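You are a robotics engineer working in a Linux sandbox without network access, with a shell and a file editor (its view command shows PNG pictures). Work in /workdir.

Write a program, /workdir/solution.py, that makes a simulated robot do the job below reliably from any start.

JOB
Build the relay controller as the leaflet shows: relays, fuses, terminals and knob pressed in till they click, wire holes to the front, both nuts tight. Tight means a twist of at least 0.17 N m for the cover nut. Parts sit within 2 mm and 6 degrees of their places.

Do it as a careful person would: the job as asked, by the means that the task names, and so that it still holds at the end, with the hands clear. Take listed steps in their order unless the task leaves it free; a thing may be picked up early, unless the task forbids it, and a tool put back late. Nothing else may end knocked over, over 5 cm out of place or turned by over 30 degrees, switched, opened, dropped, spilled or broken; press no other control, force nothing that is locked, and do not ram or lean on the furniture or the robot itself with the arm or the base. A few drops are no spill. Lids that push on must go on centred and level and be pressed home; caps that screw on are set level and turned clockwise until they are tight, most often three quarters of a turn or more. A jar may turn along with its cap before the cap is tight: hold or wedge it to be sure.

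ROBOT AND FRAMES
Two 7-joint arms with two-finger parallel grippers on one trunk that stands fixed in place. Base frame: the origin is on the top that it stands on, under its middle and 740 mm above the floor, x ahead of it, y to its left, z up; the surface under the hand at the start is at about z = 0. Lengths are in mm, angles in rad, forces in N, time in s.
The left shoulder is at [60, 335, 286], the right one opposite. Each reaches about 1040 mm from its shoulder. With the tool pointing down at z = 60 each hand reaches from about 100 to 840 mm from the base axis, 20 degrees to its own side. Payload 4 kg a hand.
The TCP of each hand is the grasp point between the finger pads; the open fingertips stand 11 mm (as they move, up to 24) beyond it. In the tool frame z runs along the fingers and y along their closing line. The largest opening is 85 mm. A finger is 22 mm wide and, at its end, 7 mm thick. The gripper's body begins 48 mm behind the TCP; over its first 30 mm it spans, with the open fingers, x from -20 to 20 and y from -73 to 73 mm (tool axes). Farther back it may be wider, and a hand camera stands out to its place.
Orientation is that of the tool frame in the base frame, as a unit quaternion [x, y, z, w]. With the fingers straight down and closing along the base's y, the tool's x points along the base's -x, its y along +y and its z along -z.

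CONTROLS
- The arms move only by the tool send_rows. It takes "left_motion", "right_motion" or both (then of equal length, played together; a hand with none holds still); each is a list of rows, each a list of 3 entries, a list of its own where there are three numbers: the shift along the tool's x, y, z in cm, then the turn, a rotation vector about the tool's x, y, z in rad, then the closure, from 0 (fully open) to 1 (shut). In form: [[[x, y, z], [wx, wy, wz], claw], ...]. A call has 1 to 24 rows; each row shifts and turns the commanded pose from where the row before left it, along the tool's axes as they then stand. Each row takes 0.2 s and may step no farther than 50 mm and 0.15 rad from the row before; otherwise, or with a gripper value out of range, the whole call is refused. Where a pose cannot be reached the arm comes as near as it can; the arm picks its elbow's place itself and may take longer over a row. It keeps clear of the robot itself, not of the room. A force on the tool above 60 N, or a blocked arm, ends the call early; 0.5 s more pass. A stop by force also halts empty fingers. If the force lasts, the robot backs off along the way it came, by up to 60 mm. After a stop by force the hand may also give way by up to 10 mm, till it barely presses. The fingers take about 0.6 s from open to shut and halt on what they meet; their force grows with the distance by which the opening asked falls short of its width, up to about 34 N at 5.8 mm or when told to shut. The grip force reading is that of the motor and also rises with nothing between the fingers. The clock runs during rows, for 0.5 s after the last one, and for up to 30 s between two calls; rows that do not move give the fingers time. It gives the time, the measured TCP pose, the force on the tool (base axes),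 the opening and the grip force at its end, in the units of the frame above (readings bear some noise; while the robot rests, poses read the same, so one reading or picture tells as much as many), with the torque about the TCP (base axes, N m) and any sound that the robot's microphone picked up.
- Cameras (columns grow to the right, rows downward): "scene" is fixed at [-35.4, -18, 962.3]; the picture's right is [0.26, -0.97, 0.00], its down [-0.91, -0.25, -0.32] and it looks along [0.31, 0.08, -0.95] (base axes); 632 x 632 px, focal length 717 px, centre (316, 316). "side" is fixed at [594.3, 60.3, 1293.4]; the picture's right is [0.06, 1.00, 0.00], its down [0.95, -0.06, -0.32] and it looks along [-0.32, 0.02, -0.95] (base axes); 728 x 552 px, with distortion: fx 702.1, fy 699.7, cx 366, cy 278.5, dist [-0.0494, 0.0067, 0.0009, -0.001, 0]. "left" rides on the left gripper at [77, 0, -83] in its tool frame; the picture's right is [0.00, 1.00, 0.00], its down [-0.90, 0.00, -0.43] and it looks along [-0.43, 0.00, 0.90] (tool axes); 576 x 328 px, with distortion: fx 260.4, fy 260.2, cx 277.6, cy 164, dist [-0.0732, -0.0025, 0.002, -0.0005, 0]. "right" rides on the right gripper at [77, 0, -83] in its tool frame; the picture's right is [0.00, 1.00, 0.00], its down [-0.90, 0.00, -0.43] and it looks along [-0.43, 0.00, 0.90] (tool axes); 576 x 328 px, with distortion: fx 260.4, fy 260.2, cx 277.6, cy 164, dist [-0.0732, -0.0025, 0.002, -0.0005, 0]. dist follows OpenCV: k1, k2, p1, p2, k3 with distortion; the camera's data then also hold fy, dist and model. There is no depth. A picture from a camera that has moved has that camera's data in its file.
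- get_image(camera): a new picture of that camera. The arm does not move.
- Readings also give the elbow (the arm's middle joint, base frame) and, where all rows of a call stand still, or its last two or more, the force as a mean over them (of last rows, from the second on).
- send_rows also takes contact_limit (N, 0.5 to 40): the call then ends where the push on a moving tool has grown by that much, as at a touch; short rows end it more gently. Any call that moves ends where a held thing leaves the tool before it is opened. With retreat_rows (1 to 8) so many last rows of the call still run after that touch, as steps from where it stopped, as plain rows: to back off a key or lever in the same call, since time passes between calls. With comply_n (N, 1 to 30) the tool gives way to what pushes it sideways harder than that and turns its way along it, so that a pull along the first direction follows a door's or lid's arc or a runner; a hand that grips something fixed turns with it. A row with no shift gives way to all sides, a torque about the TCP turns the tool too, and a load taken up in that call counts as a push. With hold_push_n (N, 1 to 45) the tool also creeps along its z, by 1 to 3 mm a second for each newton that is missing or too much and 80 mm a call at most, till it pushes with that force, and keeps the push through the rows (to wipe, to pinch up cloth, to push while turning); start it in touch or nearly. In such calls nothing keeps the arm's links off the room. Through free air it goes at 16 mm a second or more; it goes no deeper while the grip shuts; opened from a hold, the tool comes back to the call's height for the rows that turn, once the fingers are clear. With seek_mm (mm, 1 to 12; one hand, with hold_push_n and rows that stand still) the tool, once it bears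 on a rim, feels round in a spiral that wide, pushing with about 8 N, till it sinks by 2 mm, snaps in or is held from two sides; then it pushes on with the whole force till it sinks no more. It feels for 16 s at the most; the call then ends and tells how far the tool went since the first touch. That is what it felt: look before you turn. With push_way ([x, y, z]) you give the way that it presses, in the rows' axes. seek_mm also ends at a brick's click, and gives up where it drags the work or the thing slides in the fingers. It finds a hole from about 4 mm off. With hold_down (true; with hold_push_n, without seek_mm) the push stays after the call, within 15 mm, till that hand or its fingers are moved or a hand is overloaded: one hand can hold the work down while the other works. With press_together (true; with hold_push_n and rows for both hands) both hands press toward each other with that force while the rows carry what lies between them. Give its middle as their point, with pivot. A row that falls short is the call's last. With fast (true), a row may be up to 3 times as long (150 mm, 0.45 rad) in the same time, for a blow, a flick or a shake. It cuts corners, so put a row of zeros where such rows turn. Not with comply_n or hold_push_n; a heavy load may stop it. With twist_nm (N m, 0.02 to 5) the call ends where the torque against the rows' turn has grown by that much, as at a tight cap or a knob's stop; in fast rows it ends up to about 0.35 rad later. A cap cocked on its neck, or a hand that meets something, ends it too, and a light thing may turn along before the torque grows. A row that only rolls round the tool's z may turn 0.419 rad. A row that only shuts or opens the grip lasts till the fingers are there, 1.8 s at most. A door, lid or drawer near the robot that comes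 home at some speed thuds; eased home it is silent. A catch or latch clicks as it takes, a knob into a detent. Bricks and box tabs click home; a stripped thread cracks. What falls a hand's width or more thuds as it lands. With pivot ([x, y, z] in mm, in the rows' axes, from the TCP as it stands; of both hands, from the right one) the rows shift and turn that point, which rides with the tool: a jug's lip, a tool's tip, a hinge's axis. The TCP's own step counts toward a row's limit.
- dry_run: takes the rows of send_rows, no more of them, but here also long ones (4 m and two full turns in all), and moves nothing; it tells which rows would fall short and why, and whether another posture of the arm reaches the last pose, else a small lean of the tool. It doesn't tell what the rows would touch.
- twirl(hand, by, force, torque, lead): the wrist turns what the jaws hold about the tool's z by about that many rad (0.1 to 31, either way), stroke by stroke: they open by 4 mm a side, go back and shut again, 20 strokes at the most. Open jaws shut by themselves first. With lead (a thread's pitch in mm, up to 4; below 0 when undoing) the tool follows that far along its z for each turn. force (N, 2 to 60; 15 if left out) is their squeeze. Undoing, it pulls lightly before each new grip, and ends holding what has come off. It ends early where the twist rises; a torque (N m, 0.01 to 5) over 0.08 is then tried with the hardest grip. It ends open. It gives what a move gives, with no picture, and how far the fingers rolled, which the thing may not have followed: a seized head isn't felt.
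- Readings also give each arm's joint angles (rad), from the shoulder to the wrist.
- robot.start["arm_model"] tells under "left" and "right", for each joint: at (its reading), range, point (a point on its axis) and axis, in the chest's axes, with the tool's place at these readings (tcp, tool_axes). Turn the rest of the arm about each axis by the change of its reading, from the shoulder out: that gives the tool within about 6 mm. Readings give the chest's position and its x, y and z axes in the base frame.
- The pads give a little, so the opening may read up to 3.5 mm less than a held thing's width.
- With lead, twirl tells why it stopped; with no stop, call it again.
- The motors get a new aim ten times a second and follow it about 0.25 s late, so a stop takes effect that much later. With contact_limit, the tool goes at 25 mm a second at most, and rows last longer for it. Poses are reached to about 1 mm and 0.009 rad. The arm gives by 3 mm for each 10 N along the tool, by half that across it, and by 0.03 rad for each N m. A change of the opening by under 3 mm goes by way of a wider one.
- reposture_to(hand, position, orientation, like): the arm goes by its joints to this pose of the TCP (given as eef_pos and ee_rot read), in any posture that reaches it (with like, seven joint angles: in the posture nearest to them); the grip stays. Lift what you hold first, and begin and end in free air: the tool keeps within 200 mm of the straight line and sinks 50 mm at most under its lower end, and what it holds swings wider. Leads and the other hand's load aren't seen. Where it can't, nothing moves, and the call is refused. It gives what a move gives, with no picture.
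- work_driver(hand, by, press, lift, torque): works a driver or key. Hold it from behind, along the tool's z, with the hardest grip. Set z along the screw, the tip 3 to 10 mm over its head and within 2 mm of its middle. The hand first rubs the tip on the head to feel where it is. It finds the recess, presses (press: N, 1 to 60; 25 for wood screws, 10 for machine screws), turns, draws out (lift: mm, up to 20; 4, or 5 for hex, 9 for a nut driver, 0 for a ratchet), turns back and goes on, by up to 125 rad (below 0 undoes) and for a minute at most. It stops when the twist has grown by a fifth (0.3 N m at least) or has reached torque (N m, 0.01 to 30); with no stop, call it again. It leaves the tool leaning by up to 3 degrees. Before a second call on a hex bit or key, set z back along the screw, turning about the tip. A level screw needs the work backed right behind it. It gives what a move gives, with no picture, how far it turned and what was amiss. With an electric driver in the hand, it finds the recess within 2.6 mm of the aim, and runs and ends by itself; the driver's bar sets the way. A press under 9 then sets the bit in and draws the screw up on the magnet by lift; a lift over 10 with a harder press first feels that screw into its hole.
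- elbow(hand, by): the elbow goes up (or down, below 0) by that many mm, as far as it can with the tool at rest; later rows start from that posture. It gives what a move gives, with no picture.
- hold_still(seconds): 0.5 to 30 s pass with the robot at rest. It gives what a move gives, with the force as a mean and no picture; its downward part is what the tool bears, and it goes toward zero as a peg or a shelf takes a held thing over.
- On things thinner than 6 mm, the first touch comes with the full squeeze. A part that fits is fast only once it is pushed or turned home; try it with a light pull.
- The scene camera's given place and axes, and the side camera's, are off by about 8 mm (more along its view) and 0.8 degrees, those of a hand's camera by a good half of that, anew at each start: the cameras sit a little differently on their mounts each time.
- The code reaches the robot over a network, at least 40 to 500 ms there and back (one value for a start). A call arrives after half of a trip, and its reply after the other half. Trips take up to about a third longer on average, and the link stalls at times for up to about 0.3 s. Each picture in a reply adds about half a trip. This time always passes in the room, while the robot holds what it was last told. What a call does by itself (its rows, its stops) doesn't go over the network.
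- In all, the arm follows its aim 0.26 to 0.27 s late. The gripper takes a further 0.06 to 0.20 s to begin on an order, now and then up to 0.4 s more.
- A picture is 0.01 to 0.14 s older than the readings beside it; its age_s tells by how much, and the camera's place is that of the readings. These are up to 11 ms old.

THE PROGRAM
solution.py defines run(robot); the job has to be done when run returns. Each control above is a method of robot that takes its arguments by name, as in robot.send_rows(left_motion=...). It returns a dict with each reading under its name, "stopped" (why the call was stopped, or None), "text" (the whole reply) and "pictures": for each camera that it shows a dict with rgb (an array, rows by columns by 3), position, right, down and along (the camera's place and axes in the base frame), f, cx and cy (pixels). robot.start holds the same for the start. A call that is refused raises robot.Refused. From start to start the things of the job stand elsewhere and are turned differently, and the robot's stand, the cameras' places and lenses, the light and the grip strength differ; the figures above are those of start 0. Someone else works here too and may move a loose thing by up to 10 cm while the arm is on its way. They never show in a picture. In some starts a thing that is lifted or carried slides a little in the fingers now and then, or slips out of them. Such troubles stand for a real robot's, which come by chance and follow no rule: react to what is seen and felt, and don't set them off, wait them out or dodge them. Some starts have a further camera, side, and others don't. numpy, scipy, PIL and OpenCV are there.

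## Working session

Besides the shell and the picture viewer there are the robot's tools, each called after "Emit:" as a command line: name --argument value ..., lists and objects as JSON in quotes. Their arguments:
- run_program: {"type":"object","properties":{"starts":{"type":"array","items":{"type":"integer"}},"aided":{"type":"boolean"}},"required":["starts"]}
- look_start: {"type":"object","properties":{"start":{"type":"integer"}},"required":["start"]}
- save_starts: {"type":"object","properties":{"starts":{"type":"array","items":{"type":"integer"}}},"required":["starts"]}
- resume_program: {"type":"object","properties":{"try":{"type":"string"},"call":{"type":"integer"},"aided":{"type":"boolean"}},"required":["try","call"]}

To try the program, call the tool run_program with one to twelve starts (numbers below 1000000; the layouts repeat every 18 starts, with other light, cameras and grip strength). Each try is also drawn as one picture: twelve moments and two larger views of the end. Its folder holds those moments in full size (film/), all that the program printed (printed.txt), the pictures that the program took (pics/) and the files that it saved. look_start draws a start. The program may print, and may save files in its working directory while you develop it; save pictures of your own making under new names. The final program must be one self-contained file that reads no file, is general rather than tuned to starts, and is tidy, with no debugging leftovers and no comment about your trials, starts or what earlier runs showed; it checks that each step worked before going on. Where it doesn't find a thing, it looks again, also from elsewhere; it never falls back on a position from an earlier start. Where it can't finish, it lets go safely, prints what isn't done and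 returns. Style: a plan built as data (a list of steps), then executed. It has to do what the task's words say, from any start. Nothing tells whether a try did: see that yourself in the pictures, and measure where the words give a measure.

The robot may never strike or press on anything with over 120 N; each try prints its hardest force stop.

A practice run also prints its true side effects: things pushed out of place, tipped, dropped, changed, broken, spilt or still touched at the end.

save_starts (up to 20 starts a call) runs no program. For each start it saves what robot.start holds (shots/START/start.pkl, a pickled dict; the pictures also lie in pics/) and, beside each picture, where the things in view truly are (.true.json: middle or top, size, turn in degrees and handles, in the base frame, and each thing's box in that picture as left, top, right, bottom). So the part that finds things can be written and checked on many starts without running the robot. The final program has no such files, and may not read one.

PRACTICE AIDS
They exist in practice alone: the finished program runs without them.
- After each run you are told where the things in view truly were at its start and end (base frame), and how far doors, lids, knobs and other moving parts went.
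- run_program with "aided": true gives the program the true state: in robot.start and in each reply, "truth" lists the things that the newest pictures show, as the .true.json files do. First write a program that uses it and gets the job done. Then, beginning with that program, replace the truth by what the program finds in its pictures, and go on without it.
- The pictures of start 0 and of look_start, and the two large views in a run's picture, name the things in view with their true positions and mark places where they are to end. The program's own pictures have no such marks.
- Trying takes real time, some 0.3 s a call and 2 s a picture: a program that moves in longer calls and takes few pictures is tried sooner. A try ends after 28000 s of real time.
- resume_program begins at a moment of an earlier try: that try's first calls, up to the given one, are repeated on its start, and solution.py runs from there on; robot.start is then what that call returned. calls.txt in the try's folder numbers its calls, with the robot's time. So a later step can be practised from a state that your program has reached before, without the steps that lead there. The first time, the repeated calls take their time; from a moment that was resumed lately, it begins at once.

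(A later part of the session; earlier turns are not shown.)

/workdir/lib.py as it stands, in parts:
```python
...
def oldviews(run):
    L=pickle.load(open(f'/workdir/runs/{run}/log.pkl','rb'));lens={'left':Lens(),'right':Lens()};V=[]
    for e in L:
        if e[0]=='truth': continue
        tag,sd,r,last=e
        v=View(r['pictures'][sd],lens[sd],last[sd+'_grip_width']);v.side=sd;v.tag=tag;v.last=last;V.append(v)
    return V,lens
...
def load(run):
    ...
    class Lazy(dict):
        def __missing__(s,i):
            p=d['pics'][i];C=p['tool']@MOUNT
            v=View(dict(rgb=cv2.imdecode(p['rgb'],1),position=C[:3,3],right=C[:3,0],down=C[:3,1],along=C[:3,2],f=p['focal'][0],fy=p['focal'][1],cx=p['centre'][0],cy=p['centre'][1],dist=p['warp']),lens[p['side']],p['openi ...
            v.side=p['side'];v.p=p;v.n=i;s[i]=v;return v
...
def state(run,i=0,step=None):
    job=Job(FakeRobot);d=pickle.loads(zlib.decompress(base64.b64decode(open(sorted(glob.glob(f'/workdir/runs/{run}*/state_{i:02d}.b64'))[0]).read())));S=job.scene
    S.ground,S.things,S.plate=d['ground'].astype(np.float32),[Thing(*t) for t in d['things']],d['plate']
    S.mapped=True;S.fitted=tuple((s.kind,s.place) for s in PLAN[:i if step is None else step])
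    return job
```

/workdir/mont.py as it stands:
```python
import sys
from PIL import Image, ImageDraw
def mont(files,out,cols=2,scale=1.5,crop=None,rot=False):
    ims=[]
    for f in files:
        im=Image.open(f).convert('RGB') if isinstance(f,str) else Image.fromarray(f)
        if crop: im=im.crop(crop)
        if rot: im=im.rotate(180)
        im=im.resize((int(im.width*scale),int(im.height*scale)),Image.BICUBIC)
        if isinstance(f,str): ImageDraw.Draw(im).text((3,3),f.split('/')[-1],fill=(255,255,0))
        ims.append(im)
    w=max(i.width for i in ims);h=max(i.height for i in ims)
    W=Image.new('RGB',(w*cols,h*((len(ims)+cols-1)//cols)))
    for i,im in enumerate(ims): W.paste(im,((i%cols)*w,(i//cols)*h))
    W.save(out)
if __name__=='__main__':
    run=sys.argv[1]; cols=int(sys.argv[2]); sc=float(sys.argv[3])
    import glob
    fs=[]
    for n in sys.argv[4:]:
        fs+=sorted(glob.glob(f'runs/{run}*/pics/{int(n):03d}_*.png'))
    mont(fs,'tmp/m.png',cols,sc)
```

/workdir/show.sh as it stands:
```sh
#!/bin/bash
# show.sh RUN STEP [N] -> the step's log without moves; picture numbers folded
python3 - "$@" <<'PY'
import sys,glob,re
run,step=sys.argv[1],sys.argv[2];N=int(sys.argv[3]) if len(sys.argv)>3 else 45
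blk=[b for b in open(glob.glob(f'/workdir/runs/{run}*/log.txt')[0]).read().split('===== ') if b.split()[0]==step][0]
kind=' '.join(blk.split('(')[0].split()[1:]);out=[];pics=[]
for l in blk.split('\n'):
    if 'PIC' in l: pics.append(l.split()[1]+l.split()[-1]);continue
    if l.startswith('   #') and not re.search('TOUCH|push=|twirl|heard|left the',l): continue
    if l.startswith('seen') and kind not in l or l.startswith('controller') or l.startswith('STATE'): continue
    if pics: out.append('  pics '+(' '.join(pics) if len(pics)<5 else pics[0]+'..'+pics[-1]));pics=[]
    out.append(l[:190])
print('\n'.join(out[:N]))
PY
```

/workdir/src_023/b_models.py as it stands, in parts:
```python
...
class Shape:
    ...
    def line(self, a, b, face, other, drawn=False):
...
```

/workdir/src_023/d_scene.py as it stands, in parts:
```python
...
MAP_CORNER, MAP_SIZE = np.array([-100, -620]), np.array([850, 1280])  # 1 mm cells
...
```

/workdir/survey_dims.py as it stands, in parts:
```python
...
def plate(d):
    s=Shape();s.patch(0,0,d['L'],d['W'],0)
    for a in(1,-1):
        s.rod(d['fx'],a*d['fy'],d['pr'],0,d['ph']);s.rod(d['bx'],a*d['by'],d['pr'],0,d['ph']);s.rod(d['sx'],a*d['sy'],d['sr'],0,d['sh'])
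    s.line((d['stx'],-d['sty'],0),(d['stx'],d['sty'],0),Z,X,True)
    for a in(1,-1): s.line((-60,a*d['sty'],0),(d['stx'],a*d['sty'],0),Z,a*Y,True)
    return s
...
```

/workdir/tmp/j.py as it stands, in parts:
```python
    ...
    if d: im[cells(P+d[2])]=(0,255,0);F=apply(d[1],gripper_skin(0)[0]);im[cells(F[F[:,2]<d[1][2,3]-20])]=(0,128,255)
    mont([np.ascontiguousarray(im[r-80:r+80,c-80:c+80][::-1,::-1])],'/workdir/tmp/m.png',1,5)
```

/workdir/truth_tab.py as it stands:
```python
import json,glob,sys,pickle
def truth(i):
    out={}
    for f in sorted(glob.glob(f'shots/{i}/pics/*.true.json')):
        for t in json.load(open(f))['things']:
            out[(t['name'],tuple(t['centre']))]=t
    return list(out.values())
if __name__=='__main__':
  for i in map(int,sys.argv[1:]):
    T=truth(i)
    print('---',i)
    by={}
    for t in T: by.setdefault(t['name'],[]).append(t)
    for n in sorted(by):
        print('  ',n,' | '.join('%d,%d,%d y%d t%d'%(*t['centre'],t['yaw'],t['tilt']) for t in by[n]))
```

```bash
cd /workdir; ./show.sh 023_start121 11 90 | cut -c1-200; grep -n "refuses" -B12 runs/023_start121/log.txt | cut -c1-200 | head -60
```

```text
11 green terminal (-35, 26, 19.4)
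carry True left 1.37 (-0.0 -4.9 40.5 | yaw 90.0 tilt 10.0) w14 c0.26 at (240.4 -48.9 54.5 | yaw 93.1 tilt 10.0) to (245.4 190.3 75.7 | yaw 89.7 tilt 10.0)
      truth green terminal [245.0, 143.0, 45.0] -90.0 0
  pics l99 l100
found green terminal 0.68 (240.19 -44.91 14.00 | yaw -0.7 tilt 0.0) moved [ 0.08 -0.89 -0.  ] 
ways round green terminal 1.50 z[0. 0. 1.] x[ 1. -0.  0.] -0.06 z[0. 0. 1.] x[-1.  0.  0.]
carry True left 1.37 (-0.0 -4.9 40.5 | yaw 90.0 tilt 10.0) w14 c0.26 at (240.1 -49.8 54.5 | yaw 89.3 tilt 10.0) to (245.4 190.3 75.7 | yaw 89.7 tilt 10.0)
   #431 l t830 n11 (244.6 148.3 141.5 | yaw 89.4 tilt 9.9) F [0.8 0.1 0.1] w0.0  stopped in row 11 (left hand): the held thing left the tool
TROUBLE green terminal the green terminal has slipped out of the fingers
      truth green terminal [224.0, 47.0, 21.0] -93.0 90
  pics l101..r110
seen green terminal 0.56 [227.21  47.05  21.  ] (240.21 46.74 21.00 | yaw -1.4 tilt 90.0) 
  pics l111
carry False right 16.36 (21.9 -0.0 5.0 | yaw 180.0 tilt 110.0) w28 c1.57 at (235.2 46.9 42.9 | yaw 178.6 tilt 20.0) to (319.7 -219.9 28.9 | yaw -165.0 tilt 20.0)
  pics r112 r113
found green terminal 0.65 (212.83 47.13 21.00 | yaw -2.9 tilt 90.0) moved [-1.39 -0.58 -0.  ] 
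ways round green terminal 1.87 z[ 1.  -0.1  0. ] x[ 0. -0. -1.] -0.42 z[ 0.1  1.  -0. ] x[-0.  0.  1.]
  pics r114..r118
ways round green terminal 6.24 z[ 1.  -0.1  0. ] x[ 0. -0. -1.] -0.36 z[ 1.  -0.1  0. ] x[-0.  0.  1.]
carry False right 16.48 (-22.5 0.0 19.0 | yaw 0.0 tilt 75.0) w28 c1.59 at (231.8 46.2 43.5 | yaw -2.9 tilt 15.0) to (457.4 -183.2 29.5 | yaw 105.0 tilt 15.0)
  pics r119 r120
found green terminal 0.63 (212.88 47.24 21.00 | yaw -2.6 tilt 90.0) moved [0.05 0.18 0.  ] 
carry False right 16.48 (-22.5 0.0 19.0 | yaw 0.0 tilt 75.0) w28 c1.59 at (231.9 46.4 43.5 | yaw -2.6 tilt 15.0) to (457.4 -183.2 29.5 | yaw 105.0 tilt 15.0)
  TEST DROP green terminal at (254.9 24.0 129.7 | yaw -27.4 tilt 15.3)
TROUBLE green terminal the green terminal has slipped out of the fingers
      truth green terminal [242.0, 29.0, 21.0] -119.0 90
  pics l121..r140
seen green terminal 0.56 [244.62  27.46  21.  ] (256.06 21.29 21.00 | yaw -28.3 tilt 90.0) 
carry False right 12.54 (19.3 0.0 -0.6 | yaw 0.0 tilt 135.0) w28 c1.99 at (256.6 21.0 40.3 | yaw -28.3 tilt 45.0) to (283.7 -375.6 26.6 | yaw 150.0 tilt 45.0)
  pics r141 r142 r143
found green terminal 0.71 (232.57 34.28 21.00 | yaw 151.4 tilt 90.0) moved [-0.64  0.6   0.  ] 
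ways round green terminal 2.79 z[ 0.9 -0.5  0. ] x[ 0. -0. -1.] 1.09 z[ 0.9 -0.5  0. ] x[-0.  0.  1.]
  pics r144..r148
ways round green terminal 6.07 z[ 0.9 -0.5  0. ] x[ 0. -0. -1.] 0.55 z[ 0.9 -0.5  0. ] x[-0.  0.  1.]
carry False right 16.51 (-21.3 0.0 13.0 | yaw 0.0 tilt 90.0) w28 c1.54 at (243.9 28.0 42.3 | yaw -28.9 tilt 0.0) to (457.0 -193.0 28.3 | yaw 105.0 tilt 0.0)
  pics r149 r150
found green terminal 0.68 (232.51 34.34 21.00 | yaw -29.3 tilt 90.0) moved [-0.07  0.03  0.02] 
carry False right 16.51 (-21.3 0.0 13.0 | yaw 0.0 tilt 90.0) w28 c1.54 at (243.9 28.0 42.3 | yaw -29.3 tilt 0.0) to (457.0 -193.0 28.3 | yaw 105.0 tilt 0.0)
      truth green terminal [456.0, -195.0, 56.0] 15.0 90
  pics r151
load green terminal 0.60 swung 0.61 -1.4  slide [-1.98  0.08  2.83] across 0.09 along 3.45 turn [-0.03 -0.53  0.06]
   #567 r t1201 n10 (457.5 -193.4 28.5 | yaw 105.1 tilt 0.2) F [0.3 0.1 0.7] w28.0 cl=3 stopped in row 10 (right hand): TOUCH
carry False right 12.36 (-19.3 0.0 -6.3 | yaw 180.0 tilt 135.0) w28 c2.26 at (462.0 -211.6 26.3 | yaw -75.0 tilt 45.0) to (322.6 -208.4 32.3 | yaw -135.0 tilt 45.0)
      truth green terminal [458.0, -195.0, 7.0] 15.0 90
  pics r152 r153 r154
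found green terminal 0.63 (460.57 -205.38 7.00 | yaw 105.0 tilt 90.0) moved [ 0.19  0.17 -0.  ] 
carry False right 12.36 (-19.3 0.0 -6.3 | yaw 180.0 tilt 135.0) w28 c2.26 at (462.2 -211.5 26.3 | yaw -75.0 tilt 45.0) to (322.6 -208.4 32.3 | yaw -135.0 tilt 45.0)
      truth green terminal [309.0, -222.0, 65.0] -45.0 180
  pics r155
load green terminal 0.61 swung 0.61 2.8  slide [-0.68  0.14  0.8 ] across -0.10 along 1.04 turn [-0.15  0.05  0.28]
   #586 r t1259 n9 (323.1 -208.0 32.1 | yaw -135.0 tilt 45.1) F [ 0.1 -0.2  1.4] w28.2 cl=3 stopped in row 9 (right hand): TOUCH
carry False right 7.40 (-0.0 -16.9 -3.9 | yaw -90.0 tilt 135.0) w14 c1.50 at (321.0 -234.0 29.9 | yaw 135.0 tilt 45.0) to (473.9 -193.0 30.9 | yaw -0.0 tilt 45.0)
      truth green terminal [309.0, -222.0, 15.0] -45.0 180
  pics r156 r157 r158
found green terminal 0.56 (308.87 -221.71 26.00 | yaw 0.0 tilt 180.0) moved [-0.13  0.29 -0.  ] 
carry False right 7.40 (-0.0 -16.9 -3.9 | yaw -90.0 tilt 135.0) w14 c1.50 at (320.7 -233.8 29.8 | yaw 134.6 tilt 45.0) to (473.9 -193.0 30.9 | yaw -0.0 tilt 45.0)
TROUBLE green terminal the right arm was stopped on its way
   #604 r t1326 n1 (320.4 -234.2 80.7 | yaw 134.8 tilt 44.9) F [ 0.   0.2 -0.3] w0.0  hardest press of base, trunk or arm so far: 80 N / stops so far: 1 / stopped in row 1 (right hand): the 
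      truth green terminal [328.0, -241.0, 14.0] -46.0 90
  pics l159..r168
seen green terminal 0.60 [ 326.54 -237.98   14.  ] (335.73 -247.17 14.00 | yaw 45.0 tilt 90.0) 
carry False right 6.19 (-0.0 -18.8 6.2 | yaw 90.0 tilt 110.0) w14 c1.58 at (331.4 -242.8 32.8 | yaw 135.0 tilt 20.0) to (463.8 -193.0 32.8 | yaw 180.0 tilt 20.0)
  pics r169 r170
found green terminal 0.60 (335.66 -248.84 14.00 | yaw -136.9 tilt 90.0) moved [ 0.23 -1.36  0.  ] 
ways round green terminal -0.12 z[-0.7  0.7  0. ] x[-0.7 -0.7  0. ] -0.18 z[ 0.7 -0.7 -0. ] x[-0.7 -0.7  0. ]
  pics r171 r172 r173 r174
ways round green terminal 0.28 z[-0.7  0.7  0. ] x[-0.7 -0.7  0. ] -1.32 z[-0.7  0.7  0. ] x[0.7 0.7 0. ]
carry False right 11.24 (0.0 19.8 -6.8 | yaw 90.0 tilt 135.0) w14 c1.50 at (340.3 -253.8 33.8 | yaw -46.9 tilt 45.0) to (451.9 -173.9 32.8 | yaw -75.0 tilt 45.0)
  pics r175 r176 r177
found green terminal 0.59 (317.97 -229.46 14.00 | yaw 42.7 tilt 90.0) moved [ 0.    0.32 -0.  ] 
carry False right 11.24 (0.0 19.8 -6.8 | yaw 90.0 tilt 135.0) w14 c1.50 at (340.2 -254.0 33.0 | yaw -47.5 tilt 45.0) to (451.9 -173.9 32.8 | yaw -75.0 tilt 45.0)
      truth green terminal [456.0, -192.0, 65.0] -75.0 179
  pics r178
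load green terminal 0.67 swung 0.67 14.4  slide [-0.02  0.07  1.47] across 0.81 along 1.22 turn [0.06 0.01 0.3 ]
   #660 r t1482 n10 (452.4 -173.9 34.3 | yaw -74.9 tilt 45.2) F [ 0.3 -0.2  0.2] w13.9 cl=3 hardest press of base, trunk or arm so far: 80 N / stops so far: 1 / stopped in row 10 (right hand
carry False right 7.07 (-0.0 -16.9 -3.9 | yaw 90.0 tilt 135.0) w14 c1.50 at (461.4 -209.4 29.9 | yaw -75.0 tilt 45.0) to (473.9 -193.0 30.9 | yaw 180.0 tilt 45.0)
  pics r179 r180 r181
found green terminal 0.53 (457.20 -191.94 26.00 | yaw 90.0 tilt 180.0) moved [ 0.2   1.06 -0.  ] 
carry False right 7.07 (-0.0 -16.9 -3.9 | yaw 90.0 tilt 135.0) w14 c1.50 at (461.4 -208.4 29.9 | yaw -75.7 tilt 45.0) to (473.9 -193.0 30.9 | yaw 180.0 tilt 45.0)
TROUBLE green terminal the right arm was stopped on its way
      truth green terminal [456.0, -188.0, 64.0] -76.0 178
  pics r182
load green terminal 0.69 swung 0.71 5.9  slide [2.65 0.23 0.72] across 2.58 along -0.96 turn [-0.26 -0.01  0.2 ]
   #678 r t1540 n9 (461.8 -208.9 31.3 | yaw -75.7 tilt 44.9) F [ 0.2 -0.4  1.2] w13.8 cl=3 hardest press of base, trunk or arm so far: 80 N / stops so far: 2 / stopped in row 9 (right hand):
      truth green terminal [457.0, -188.0, 15.0] -76.0 180
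  pics l183..r202
seen green terminal 0.55 [ 456.74 -187.74   14.  ] (452.27 -175.54 14.00 | yaw 20.1 tilt 90.0) 
carry False right 11.99 (0.0 21.2 -8.2 | yaw -90.0 tilt 135.0) w14 c1.53 at (449.4 -167.8 35.2 | yaw -69.9 tilt 45.0) to (450.5 -175.5 34.2 | yaw 105.0 tilt 45.0)
  pics r203 r204 r205
search green terminal 8 0.36 (459.42 -200.69 10.05 | yaw 16.9 tilt 89.1)
312-   #202 r PIC 54
313-found relay 0.73 (360.09 -105.02 14.00 | yaw -1.5 tilt 0.0) moved [ 0.79 -0.47 -0.  ] 
314-ways round relay 0.76 z[0. 0. 1.] x[ 1. -0.  0.] -0.74 z[-0. -0. -1.] x[ 1. -0.  0.]
315-carry True right 0.91 (-0.0 -0.0 44.4 | yaw 90.0 tilt 0.0) w16 c0.00 at (360.1 -105.0 58.4 | yaw -91.5 tilt 0.0) to (280.3 161.0 79.6 | yaw -90.4 tilt 0.0)
316-   #203 r t431 n1 (360.5 -105.4 92.5 | yaw -91.3 tilt 0.4) F [ 0.  -0.7 -0.4] w26.6  
317-   #204 r t432 n2 (360.1 -104.9 76.0 | yaw -91.3 tilt 0.3) F [-1.   0.4 -0.1] w26.6 cl=8 
318-   #205 r t434 n5 (360.9 -104.7 59.3 | yaw -91.3 tilt 0.4) F [-0.5  0.2 -0.6] w26.6 cl=6 
319-   #206 r t435 n1 (360.8 -104.9 58.1 | yaw -91.3 tilt 0.4) F [-0.6  0.6  0.2] w26.6  
320-   #207 r t437 n1 (360.8 -105.0 58.2 | yaw -91.3 tilt 0.4) F [ 0.3 -0.5  0.9] w15.9  
321-   #208 r t438 n4 (360.7 -105.4 82.5 | yaw -91.3 tilt 0.4) F [0.3 0.5 0. ] w15.9  
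322-   #209 r t440 n12 (342.1 -45.0 148.9 | yaw -91.3 tilt 0.4) F [-0.9 -0.4 -0.7] w15.9  right hand out of reach, approached as far as the arm can: row 5 (row 5: joint 1 at its end (1 is at the shoul
323-   #210 r t442 n6 (343.0 -45.9 320.9 | yaw -91.2 tilt 0.4) F [-0.1 -0.8 -0.6] w15.9  
324:TROUBLE relay the right arm refuses: it found no way there; nothing moved
--
452-found relay 0.77 (360.67 -105.44 14.00 | yaw -2.0 tilt 0.0) moved [ 0.19 -0.44 -0.  ] 
453-ways round relay 0.79 z[0. 0. 1.] x[ 1. -0.  0.] -0.90 z[-0. -0. -1.] x[ 1. -0.  0.]
454-carry True right 1.13 (-0.0 -0.0 44.4 | yaw 90.0 tilt 0.0) w16 c0.00 at (360.7 -105.4 58.4 | yaw -92.0 tilt 0.0) to (280.5 214.5 79.6 | yaw -90.3 tilt 0.0)
455-   #293 r t592 n1 (361.1 -105.7 92.8 | yaw -92.1 tilt 0.2) F [1.2 0.2 0.1] w25.8  
456-   #294 r t594 n2 (359.5 -105.4 76.3 | yaw -92.1 tilt 0.2) F [-0.7 -0.5  0.8] w25.8 cl=8 
457-   #295 r t594 n1 (361.6 -105.5 76.8 | yaw -92.3 tilt 0.2) F [0.9 0.7 0.7] w25.8  
458-   #296 r t595 n1 (360.7 -106.3 76.5 | yaw -92.1 tilt 0.2) F [-0.2 -0.1  0.2] w25.8  
459-   #297 r t597 n5 (360.7 -105.5 57.5 | yaw -92.1 tilt 0.1) F [0.2 0.6 0.3] w25.8 cl=6 
460-   #298 r t598 n1 (360.7 -105.5 57.7 | yaw -92.1 tilt 0.2) F [-0.8  0.7  0.7] w15.8  
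461-   #299 r t600 n4 (360.4 -105.8 82.8 | yaw -92.1 tilt 0.2) F [ 0.7  0.2 -0.2] w15.8  
462-   #300 r t602 n13 (346.0 -42.4 149.3 | yaw -92.1 tilt 0.5) F [-0.5  1.1 -0.8] w15.8  right hand out of reach, approached as far as the arm can: row 5 (row 5: joint 1 at its end (1 is at the shoul
463-   #301 r t604 n6 (345.8 -42.7 319.3 | yaw -91.9 tilt 0.6) F [-0.6  0.5 -0.6] w15.8  
464:TROUBLE relay the right arm refuses: it found no way there; nothing moved
```

```bash
cd /workdir; ./show.sh 023_start109 10 70 | cut -c1-200; echo; ./show.sh 023_start123 8 70 | cut -c1-200
```

```text
10 green terminal (-35, -26, 19.4)
carry True left 0.73 (-0.0 -0.0 41.0 | yaw 90.0 tilt 0.0) w14 c0.00 at (289.5 -144.3 55.0 | yaw 93.0 tilt 0.0) to (295.1 45.1 76.1 | yaw 89.6 tilt 0.0)
      truth green terminal [290.0, -85.0, 25.0] -90.0 0
      truth green terminal [290.0, -145.0, 25.0] -90.0 0
  pics l202 l203
found green terminal 0.63 (289.93 -144.86 14.00 | yaw -0.4 tilt 0.0) moved [ 0.39 -0.6  -0.  ] 
ways round green terminal 1.26 z[0. 0. 1.] x[ 1. -0.  0.] 0.03 z[ 0. -0. -1.] x[-1.  0. -0.]
carry True left 0.73 (-0.0 -0.0 41.0 | yaw 90.0 tilt 0.0) w14 c0.00 at (289.9 -144.9 55.0 | yaw 89.6 tilt 0.0) to (295.1 45.1 76.1 | yaw 89.6 tilt 0.0)
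  pics l204
load green terminal 0.64 swung 0.65 -0.9  slide [-1.97  0.12  2.48] across -0.20 along 3.16 turn [ 0.58 -0.27 -0.21]
  TEST DROP green terminal at (294.3 44.5 130.2 | yaw 89.4 tilt 0.2)
TROUBLE green terminal the green terminal has slipped out of the fingers
      truth green terminal [310.0, 45.0, 43.0] -82.0 44
  pics l205..l220
in place green terminal 6 None
search green terminal 128 0.28 (301.33 43.83 56.98 | yaw 89.3 tilt 160.9)
seen green terminal 0.58 [289.34 -83.81  27.  ] (289.34 -83.81 14.00 | yaw 0.4 tilt 0.0) 
  pics l221
  short of the seat by [0. 0. 0.] turned [-0.  0.  0.]
   #707 l t1581 n2 (294.8 44.3 71.1 | yaw -0.3 tilt 0.3) F [-0.3  0.7  1.2] w29.0 cl=4 stopped in row 2 (left hand): TOUCH
  short of the seat by [ 0.   0.1 -0.2] turned [-0.  0.  0.]
   #708 l t1583 n8 (294.4 43.0 69.3 | yaw -0.2 tilt 0.8) F [-5.   2.  24.5] w29.0 push=22 
  short of the seat by [-0.4 -1.2 -2. ] turned [ 0.23 -0.57  0.11]
   #709 l t1600 n8 (294.2 40.0 69.8 | yaw 1.8 tilt 1.1) F [-2.5  1.3  8.2] w28.3 push=18 seek_mm=3 the left tool went since the first touch: [-0.1, -3.0, 0.4]
  short of the seat by [-0.6 -4.2 -1.5] turned [-1.04 -0.57  2.17]
   #710 l t1602 n8 (294.3 38.4 68.8 | yaw 1.9 tilt 1.6) F [-4.8  3.  28.3] w28.8 push=30 


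8 blue fuse (36, -30, 19.4)
carry True right 0.67 (-0.0 -0.0 40.5 | yaw 90.0 tilt 0.0) w9 c0.00 at (348.9 -245.3 54.5 | yaw -90.1 tilt 0.0) to (365.9 -58.7 75.7 | yaw -90.2 tilt 0.0)
      truth blue fuse [350.0, -245.0, 24.0] -90.0 0
  pics r88 r89
found blue fuse 0.67 (350.06 -244.83 14.00 | yaw -0.9 tilt 0.0) moved [1.14 0.46 0.  ] 
ways round blue fuse 1.11 z[0. 0. 1.] x[ 1. -0.  0.] 0.05 z[-0. -0. -1.] x[ 1. -0.  0.]
carry True right 0.67 (-0.0 -0.0 40.5 | yaw 90.0 tilt 0.0) w9 c0.00 at (350.1 -244.8 54.5 | yaw -90.9 tilt 0.0) to (365.9 -58.7 75.7 | yaw -90.2 tilt 0.0)
  pics r90
load blue fuse 0.52 swung 0.52 0.4  slide [-4.65  0.05  4.97] across -1.03 along 6.73 turn [ 0.2   0.09 -0.13]
  TEST DROP blue fuse at (365.7 -60.2 139.7 | yaw -89.8 tilt 0.2)
TROUBLE blue fuse the blue fuse has slipped out of the fingers
      truth blue fuse [368.0, -55.0, 48.0] -96.0 27
  pics l91..r106
in place blue fuse 6 None
search blue fuse 144 0.34 (364.53 -50.43 38.27 | yaw -4.9 tilt 28.5)
  pics r107
  short of the seat by [ 0.  0. -0.] turned [ 0. -0.  0.]
   #381 r t793 n1 (366.7 -58.7 75.8 | yaw -89.8 tilt 0.3) F [-0.5  0.2  2.1] w9.3 cl=4 stopped in row 1 (right hand): TOUCH
  short of the seat by [ 0.2  0.  -0.2] turned [-0.08 -0.08  0.  ]
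   #382 r t795 n8 (367.5 -58.9 75.0 | yaw -89.8 tilt 0.4) F [-2.3 -3.3 22.1] w9.0 push=22 
  short of the seat by [ 1.  -0.2 -1. ] turned [ 0.24 -0.24 -0.  ]
   #383 r t804 n8 (365.3 -56.5 76.0 | yaw -90.2 tilt 1.1) F [-0.3 -0.5  2.3] w9.0 push=18 seek_mm=3 the right tool went since the first touch: [-2.0, 2.2, 1.3] / stopped in row 8 (right hand
  short of the seat by [-1.2  2.2 -0. ] turned [-1.22 -0.41 -0.32]
   #384 r t806 n8 (367.0 -56.6 67.7 | yaw -90.2 tilt 1.0) F [-4.1 -5.1 25.4] w9.0 push=30 
```

View /workdir/runs/023_start121/film.png

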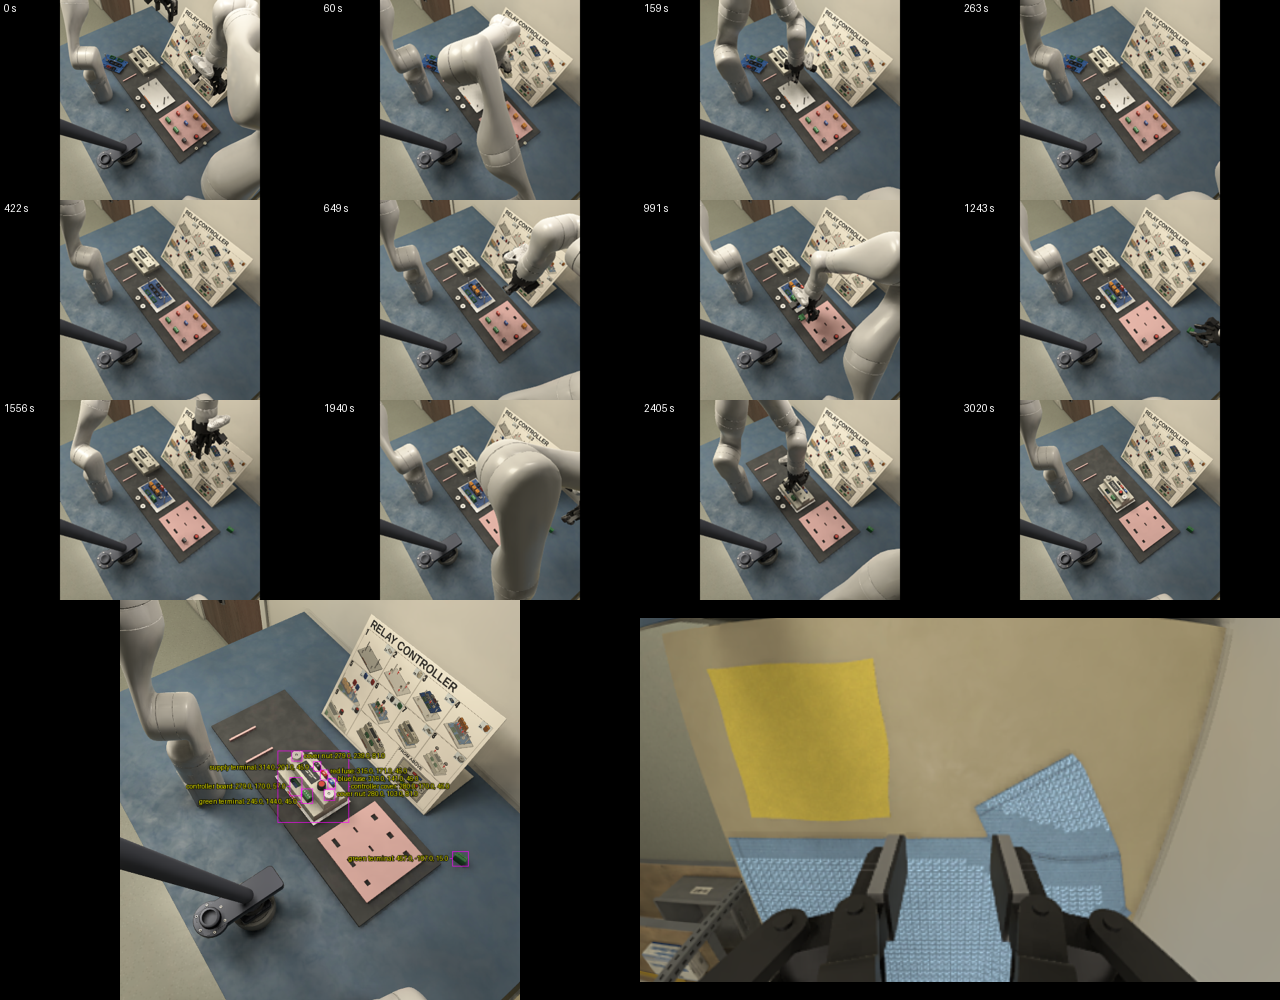

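```bash
cd /workdir; grep -n "hardest press" runs/023_start121/log.txt | awk -F'stops so far: ' '{split($2,a," "); if(a[1]!=p){print; p=a[1]}}' | cut -c1-520; grep -n "#60[0-4] " runs/023_start121/log.txt | cut -c1-330; grep -n "#20[89] \|#21[0-3] " runs/023_start121/log.txt | cut -c1-520; cat runs/023_start121/printed.txt | tail -5; ls runs/023_start121 | head -30
```

```text
885:   #601 r t1315 n21 (448.5 -198.7 145.6 | yaw -13.6 tilt 40.2) F [ 0.4  0.3 -0.9] w13.9  the right forearm leant on something, up to 102 N / hardest press of base, trunk or arm so far: 80 N / stops so far: 1 / stopped in row 18 (right hand): the arm was blocked (forearm on something outside)
979:   #674 r t1530 n24 (457.1 -193.6 84.1 | yaw -170.3 tilt 37.5) F [ 0.1  0.5 -0.2] w13.8  the right forearm leant on something, up to 46 N / hardest press of base, trunk or arm so far: 80 N / stops so far: 2 / stopped in row 24 (right hand): the arm was blocked (forearm on something outside)
1078:   #754 r t1735 n3 (471.2 -194.3 83.6 | yaw -171.1 tilt 37.9) F [-0.2  0.3 -0.4] w13.9  the right wrist leant on something, up to 41 N / hardest press of base, trunk or arm so far: 80 N / stops so far: 3 / stopped in row 2 (right hand): the arm was blocked (hand on something outside)
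1157:   #814 r t1879 n20 (452.9 -200.0 89.6 | yaw -16.6 tilt 40.5) F [ 0.1 -0.3  0. ] w14.3  the right wrist leant on something, up to 227 N / hardest press of base, trunk or arm so far: 223 N / stops so far: 4 / stopped in row 18 (right hand): the arm was blocked (hand on something outside)
1256:   #896 r t2085 n3 (470.3 -190.1 82.7 | yaw -171.9 tilt 38.0) F [ 0.  -0.5 -0.6] w14.1  the right wrist leant on something, up to 60 N / hardest press of base, trunk or arm so far: 223 N / stops so far: 5 / stopped in row 2 (right hand): the arm was blocked (hand on something outside)
1336:   #957 r t2243 n21 (472.3 -196.3 83.0 | yaw -16.2 tilt 39.1) F [-0.5  1.2 -0.6] w14.0  the right wrist leant on something, up to 64 N / hardest press of base, trunk or arm so far: 223 N / stops so far: 6 / stopped in row 19 (right hand): the arm was blocked (hand on something outside)
884:   #600 r t1310 n24 (401.4 -211.9 142.9 | yaw -106.4 tilt 2.5) F [ 1.1 -1.2  0.5] w13.9  
885:   #601 r t1315 n21 (448.5 -198.7 145.6 | yaw -13.6 tilt 40.2) F [ 0.4  0.3 -0.9] w13.9  the right forearm leant on something, up to 102 N / hardest press of base, trunk or arm so far: 80 N / stops so far: 1 / stopped in row 18 (right hand): the arm was blocked (forearm on something outside)
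887:   #602 r t1321 n24 (367.4 -221.5 142.5 | yaw -149.0 tilt 14.3) F [ 0.2 -0.2  0.6] w13.9  hardest press of base, trunk or arm so far: 80 N / stops so far: 1
888:   #603 r t1325 n16 (320.0 -234.1 80.4 | yaw 134.8 tilt 45.0) F [0.7 0.8 1.6] w0.0  hardest press of base, trunk or arm so far: 80 N / stops so far: 1
889:   #604 r t1326 n1 (320.4 -234.2 80.7 | yaw 134.8 tilt 44.9) F [ 0.   0.2 -0.3] w0.0  hardest press of base, trunk or arm so far: 80 N / stops so far: 1 / stopped in row 1 (right hand): the held thing left the tool
321:   #208 r t438 n4 (360.7 -105.4 82.5 | yaw -91.3 tilt 0.4) F [0.3 0.5 0. ] w15.9  
322:   #209 r t440 n12 (342.1 -45.0 148.9 | yaw -91.3 tilt 0.4) F [-0.9 -0.4 -0.7] w15.9  right hand out of reach, approached as far as the arm can: row 5 (row 5: joint 1 at its end (1 is at the shoulder); short by 7.0 mm and 0.0 rad)
323:   #210 r t442 n6 (343.0 -45.9 320.9 | yaw -91.2 tilt 0.4) F [-0.1 -0.8 -0.6] w15.9  
325:   #211 r t447 n16 (359.5 -104.5 107.3 | yaw -91.5 tilt 0.2) F [-0.4  0.1  0.2] w15.9  
327:   #212 r PIC 55
329:   #213 r t449 n4 (359.6 -104.3 76.9 | yaw -91.5 tilt 0.2) F [-0.3  0.3  0.3] w15.9 cl=4 
click in green terminal: the right arm was stopped on its way
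click in green terminal: the right arm was stopped on its way
Not done 11
lower over studs cover: the cover has slipped out of the fingers
screw on nut: the nut has slipped out of the fingers
calls.txt
film
film.png
log.txt
pics
pics.pkl
printed.txt
solution.py
state_01.b64
state_02.b64
state_03.b64
state_04.b64
state_05.b64
state_06.b64
state_07.b64
state_08.b64
state_09.b64
state_10.b64
state_11.b64
state_12.b64
state_13.b64
state_14.b64
state_15.b64
state_16.b64
```

```bash
cd /workdir; grep -l "hardest press" runs/*/log.txt; grep -c "out of reach" runs/02[03]*/log.txt runs/019*/log.txt runs/016*/log.txt | grep -v ':0'; grep -h "out of reach" runs/02[03]*/log.txt runs/019*/log.txt runs/016*/log.txt | sed 's/F \[.*approached as far as the arm can//' | cut -c1-260 | head -50; ls shots
```

```text
runs/016_start59/log.txt
runs/023_start121/log.txt
runs/020_start100/log.txt:2
runs/020_start104/log.txt:1
runs/020_start106/log.txt:1
runs/020_start93/log.txt:1
runs/020_start94/log.txt:2
runs/020_start95/log.txt:3
runs/020_start98/log.txt:1
runs/020_start99/log.txt:3
runs/023_start109/log.txt:1
runs/023_start110/log.txt:1
runs/023_start112/log.txt:2
runs/023_start114/log.txt:1
runs/023_start116/log.txt:2
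runs/023_start119/log.txt:3
runs/023_start121/log.txt:7
runs/019_start73/log.txt:1
runs/019_start74/log.txt:1
runs/019_start77/log.txt:18
runs/019_start79/log.txt:1
runs/019_start83/log.txt:6
runs/019_start85/log.txt:1
runs/016_start54/log.txt:1
runs/016_start58/log.txt:6
runs/016_start59/log.txt:1
runs/016_start65/log.txt:8
runs/016_start69/log.txt:2
   #438 l t897 n15 (347.4 57.6 112.5 | yaw 88.1 tilt 1.1) : row 10 (row 10: joint 1 at its end (1 is at the shoulder); short by 3.0 mm and 0.087 rad)
   #629 l t1401 n15 (345.8 59.6 112.0 | yaw 88.2 tilt 1.4) : row 10 (row 10: joint 1 at its end (1 is at the shoulder); short by 3.0 mm and 0.105 rad)
   #597 l t1133 n13 (284.9 113.8 130.4 | yaw 115.9 tilt 9.3) : row 6 (row 6: joint 1 at its end (1 is at the shoulder); short by 8.0 mm and 0.07 rad)
   #575 r t1250 n24 (283.3 -40.5 159.9 | yaw -90.3 tilt 15.1) : row 16 (row 16: joint 1 at its end (1 is at the shoulder); short by 5.0 mm and 0.0 rad)
   #457 l t1038 n15 (345.7 61.7 112.3 | yaw 89.7 tilt 1.6) : row 10 (row 10: joint 1 at its end (1 is at the shoulder); short by 4.0 mm and 0.105 rad)
   #476 l t1046 n15 (343.9 57.7 112.4 | yaw 86.1 tilt 0.9) : row 9 (row 9: joint 1 at its end (1 is at the shoulder); short by 1.0 mm and 0.052 rad)
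   #721 r t1746 n17 (241.0 -173.6 126.5 | yaw -165.3 tilt 19.5) : row 14 (row 14: the arm would meet the robot's body; short by 26.0 mm and 0.087 rad)
   #23 r t51 n10 (347.7 18.6 154.2 | yaw -48.3 tilt 14.0) : row 8 (row 8: joint 1 at its end (1 is at the shoulder); short by 13.0 mm and 0.035 rad)
   #328 l t596 n15 (344.2 59.8 129.8 | yaw 89.7 tilt 2.0) : row 10 (row 10: joint 1 at its end (1 is at the shoulder); short by 3.0 mm and 0.105 rad)
   #609 r t1194 n20 (338.5 -87.2 168.4 | yaw -86.6 tilt 17.1) : row 15 (row 15: the arm would meet the robot's body; short by 6.0 mm and 0.0 rad)
   #420 l t828 n19 (344.5 -8.3 125.3 | yaw 41.2 tilt 13.7) : row 18 (row 18: joint 1 at its end (1 is at the shoulder); short by 11.0 mm and 0.017 rad)
   #25 r t64 n15 (340.2 -22.4 128.4 | yaw -67.8 tilt 5.1) : row 6 (row 6: joint 1 at its end (1 is at the shoulder); short by 2.0 mm and 0.052 rad)
   #485 l t1270 n19 (343.9 -9.4 114.2 | yaw 40.9 tilt 13.9) : row 18 (row 18: joint 1 at its end (1 is at the shoulder); short by 11.0 mm and 0.017 rad)
   #549 l t1452 n12 (188.6 111.9 89.5 | yaw 78.0 tilt 17.6) : row 4 (row 4: joint 1 at its end (1 is at the shoulder); short by 3.0 mm and 0.105 rad)
   #687 l t1515 n15 (346.7 59.3 129.5 | yaw 89.5 tilt 1.9) : row 10 (row 10: joint 1 at its end (1 is at the shoulder); short by 3.0 mm and 0.105 rad)
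   #201 l t451 n21 (316.2 -35.8 129.7 | yaw 133.0 tilt 21.0) : row 19 (row 19: joint 1 at its end (1 is at the shoulder); short by 34.0 mm and 0.035 rad)
   #586 l t1307 n21 (380.8 -11.0 130.8 | yaw 90.0 tilt 20.0) : row 18 (row 18: the arm would meet the robot's body; short by 35.0 mm and 0.017 rad)
   #587 l t1308 n7 (380.7 -11.0 132.2 | yaw 90.0 tilt 20.0) : row 1 (row 1: the arm would meet the robot's body; short by 27.0 mm and 0.0 rad)
   #593 l t1338 n22 (401.8 36.9 132.9 | yaw 125.7 tilt 0.2) : row 17 (row 17: joint 1 at its end (1 is at the shoulder); short by 36.0 mm and 0.035 rad)
   #497 r t1011 n6 (296.1 -56.4 146.0 | yaw -90.5 tilt 0.5) : row 2 (row 2: joint 1 at its end (1 is at the shoulder); short by 9.0 mm and 0.0 rad)
   #525 r t1076 n13 (305.1 -130.7 115.9 | yaw -42.6 tilt 11.7) : row 11 (row 11: joint 1 at its end (1 is at the shoulder); short by 3.0 mm and 0.07 rad)
   #591 l t1175 n21 (336.8 52.9 127.7 | yaw 90.2 tilt 0.4) : row 16 (row 16: joint 1 at its end (1 is at the shoulder); short by 6.0 mm and 0.0 rad)
   #762 l t1522 n11 (263.3 -188.6 130.4 | yaw 91.1 tilt 20.9) : row 9 (row 9: the arm would meet the other arm; short by 17.0 mm and 0.017 rad)
   #930 r t1989 n20 (257.2 -85.4 129.4 | yaw -89.8 tilt 0.5) : row 15 (row 15: the arm would meet the robot's body; short by 9.0 mm and 0.0 rad)
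   #209 r t440 n12 (342.1 -45.0 148.9 | yaw -91.3 tilt 0.4) : row 5 (row 5: joint 1 at its end (1 is at the shoulder); short by 7.0 mm and 0.0 rad)
   #300 r t602 n13 (346.0 -42.4 149.3 | yaw -92.1 tilt 0.5) : row 5 (row 5: joint 1 at its end (1 is at the shoulder); short by 9.0 mm and 0.0 rad)
   #1044 r t2418 n23 (230.3 -93.3 158.1 | yaw -100.0 tilt 0.2) : row 15 (row 15: the arm would meet the robot's body; short by 19.0 mm and 0.0 rad) / hardest press of base, trunk or arm so far: 223 N / stops so far: 6
   #1046 r t2421 n16 (232.1 -93.1 320.2 | yaw -100.0 tilt 0.1) : row 2 (row 2: the arm would meet the robot's body; short by 23.0 mm and 0.14 rad) / hardest press of base, trunk or arm so far: 223 N / stops so far: 6
   #1048 r t2424 n11 (231.2 -92.5 319.2 | yaw -100.0 tilt 0.1) : row 2 (row 2: the arm would meet the robot's body; short by 37.0 mm and 0.105 rad) / hardest press of base, trunk or arm so far: 223 N / stops so far: 6
   #1050 r t2426 n18 (231.4 -92.4 320.1 | yaw -100.0 tilt 0.1) : row 2 (row 2: the arm would meet the robot's body; short by 21.0 mm and 0.14 rad) / hardest press of base, trunk or arm so far: 223 N / stops so far: 6
   #1052 r t2428 n12 (231.4 -92.4 320.1 | yaw -100.0 tilt 0.1) : row 2 (row 2: the arm would meet the robot's body; short by 33.0 mm and 0.105 rad) / hardest press of base, trunk or arm so far: 223 N / stops so far: 6
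   #269 r t592 n24 (361.1 -316.5 468.0 | yaw 122.4 tilt 20.2) : row 23 (row 23: joint 6 at its end (1 is at the shoulder); short by 2.0 mm and 0.07 rad)
   #236 r t501 n8 (334.2 -39.8 151.8 | yaw -90.2 tilt 1.5) : row 7 (row 7: joint 1 at its end (1 is at the shoulder); short by 25.0 mm and 0.017 rad)
   #96 r t218 n21 (236.7 -164.0 141.6 | yaw -154.3 tilt 15.7) : row 14 (row 14: the arm would meet the robot's body; short by 31.0 mm and 0.087 rad)
   #98 r t222 n10 (232.6 -139.0 278.0 | yaw -148.6 tilt 13.1) : row 3 (row 3: the arm would meet the robot's body; short by 31.0 mm and 0.07 rad)
   #99 r t223 n2 (235.4 -138.4 305.3 | yaw -148.6 tilt 13.0) : row 2 (row 2: the arm would meet the robot's body; short by 14.0 mm and 0.0 rad)
   #241 l t480 n15 (425.7 -27.1 320.8 | yaw 90.5 tilt 12.3) : row 10 (row 10: joint 1 at its end (1 is at the shoulder); short by 25.0 mm and 0.0 rad)
   #332 l t687 n12 (390.1 -35.8 254.8 | yaw 90.3 tilt 12.1) : row 11 (row 11: joint 1 at its end (1 is at the shoulder); short by 18.0 mm and 0.0 rad)
   #744 l t1701 n21 (218.6 113.5 154.7 | yaw 110.7 tilt 0.2) : row 15 (row 15: the arm would meet the robot's body; short by 41.0 mm and 0.035 rad)
   #745 l t1702 n6 (214.7 113.5 245.2 | yaw 110.6 tilt 0.2) : row 4 (row 4: the arm would meet the robot's body; short by 17.0 mm and 0.0 rad)
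   #746 l t1704 n9 (214.7 113.5 244.8 | yaw 110.8 tilt 0.2) : row 2 (row 2: the arm would meet the robot's body; short by 37.0 mm and 0.105 rad)
   #747 l t1705 n3 (214.7 113.5 244.8 | yaw 110.8 tilt 0.2) : row 1 (row 1: the arm would meet the robot's body; short by 24.0 mm and 0.0 rad)
   #748 l t1706 n16 (214.7 113.5 244.8 | yaw 110.8 tilt 0.2) : row 2 (row 2: the arm would meet the robot's body; short by 20.0 mm and 0.14 rad)
   #749 l t1707 n3 (214.7 113.5 244.8 | yaw 110.8 tilt 0.2) : row 1 (row 1: the arm would meet the robot's body; short by 27.0 mm and 0.0 rad)
   #750 l t1708 n18 (214.7 113.5 244.8 | yaw 110.8 tilt 0.2) : row 2 (row 2: the arm would meet the robot's body; short by 16.0 mm and 0.14 rad)
   #751 l t1709 n3 (214.7 113.5 245.7 | yaw 110.8 tilt 0.2) : row 1 (row 1: the arm would meet the robot's body; short by 22.0 mm and 0.0 rad)
   #752 l t1711 n24 (214.7 113.5 245.7 | yaw 110.8 tilt 0.2) : row 2 (row 2: the arm would meet the robot's body; short by 13.0 mm and 0.14 rad)
   #753 l t1712 n3 (214.7 113.5 245.7 | yaw 110.8 tilt 0.2) : row 1 (row 1: the arm would meet the robot's body; short by 25.0 mm and 0.0 rad)
   #754 l t1713 n12 (214.7 113.5 245.7 | yaw 110.8 tilt 0.2) : row 2 (row 2: the arm would meet the robot's body; short by 32.0 mm and 0.14 rad)
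   #755 l t1714 n3 (214.7 113.5 245.7 | yaw 110.8 tilt 0.2) : row 1 (row 1: the arm would meet the robot's body; short by 24.0 mm and 0.0 rad)
0
1
10
11
12
13
14
15
16
17
2
3
4
5
6
7
72
73
74
76
77
78
79
8
83
85
88
9
```

```bash
cd /workdir; ls shots/13 shots/13/pics; cat > tmp/wall.py <<'E'
from lib import *
import json,re
runs={}
for d in sorted(glob.glob('/workdir/runs/0[12][0-9]_start*')):
    if os.path.exists(d+'/state_01.b64') and d[14:17] in('016','019','020','023'): runs[int(d.split('start')[1])%18]=os.path.basename(d)
ims=[]
for k in range(18):
    st=pickle.load(open(f'/workdir/shots/{k}/start.pkl','rb'));p=st['pictures']['scene'];im=np.ascontiguousarray(np.array(p['rgb'],np.uint8))
    if k not in runs: print(k,'no run');continue
    S=state(runs[k],1).scene;G=S.ground;px,py=S.plate[:2,3]
    lf=(G>20);lf[:350]=0;xs,ys=np.nonzero(lf);ys=ys+MAP_CORNER[1];xs=xs+MAP_CORNER[0]
    a,b=(ys.min()+20,ys.max()-20) if len(ys) else (0,0)
    print(k,runs[k],'plate %.0f %.0f'%(px,py),'leaflet y',a,b,'foot',[int(xs[ys==y].min()-7-px) for y in (a,b)] if len(ys) else None)
    def pr(P):
        q=np.array(P,float)-p['position'];return (np.array([q@p['right'],q@p['down']])/(q@p['along'])*p['f']+(p['cx'],p['cy'])).astype(int).tolist()
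    cv2.line(im,pr((px+410,py-700,0)),pr((px+410,py+600,0)),(255,0,0),1,cv2.LINE_AA)
    cv2.putText(im,str(k),(5,25),0,.9,(255,255,0),2);ims.append(cv2.resize(im,(316,316),interpolation=cv2.INTER_AREA))
mont(ims,'/workdir/tmp/m.png',6,1)
E
python3 tmp/wall.py
```

```text
shots/13:
pics
start.pkl

shots/13/pics:
000_left.json
000_left.png
000_left.true.json
000_right.json
000_right.png
000_right.true.json
000_scene.json
000_scene.png
000_scene.true.json
000_side.json
000_side.png
000_side.true.json
0 023_start108 plate 330 71 leaflet y -167 251 foot [157, 185]
1 023_start109 plate 330 71 leaflet y -166 246 foot [164, 151]
2 023_start110 plate 330 -29 leaflet y -245 162 foot [169, 177]
3 020_start93 plate 329 70 leaflet y -132 274 foot [173, 172]
4 023_start112 plate 330 70 leaflet y -81 329 foot [174, 175]
5 020_start95 plate 330 70 leaflet y -126 286 foot [183, 170]
6 023_start114 plate 330 -29 leaflet y -193 207 foot [165, 168]
7 023_start115 plate 330 170 leaflet y -74 339 foot [185, 188]
8 023_start116 plate 330 -29 leaflet y -187 218 foot [187, 179]
9 020_start99 plate 330 -30 leaflet y -306 105 foot [176, 184]
10 020_start100 plate 330 70 leaflet y -119 289 foot [169, 169]
11 023_start119 plate 330 70 leaflet y -132 274 foot [173, 173]
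12 020_start102 plate 330 -30 leaflet y -209 193 foot [168, 165]
13 023_start121 plate 279 170 leaflet y -42 378 foot [189, 171]
14 020_start104 plate 330 70 leaflet y -255 161 foot [165, 189]
15 023_start123 plate 330 -29 leaflet y -337 78 foot [175, 184]
16 020_start106 plate 330 120 leaflet y -93 335 foot [161, 188]
17 020_start107 plate 330 -30 leaflet y -169 231 foot [175, 176]
```

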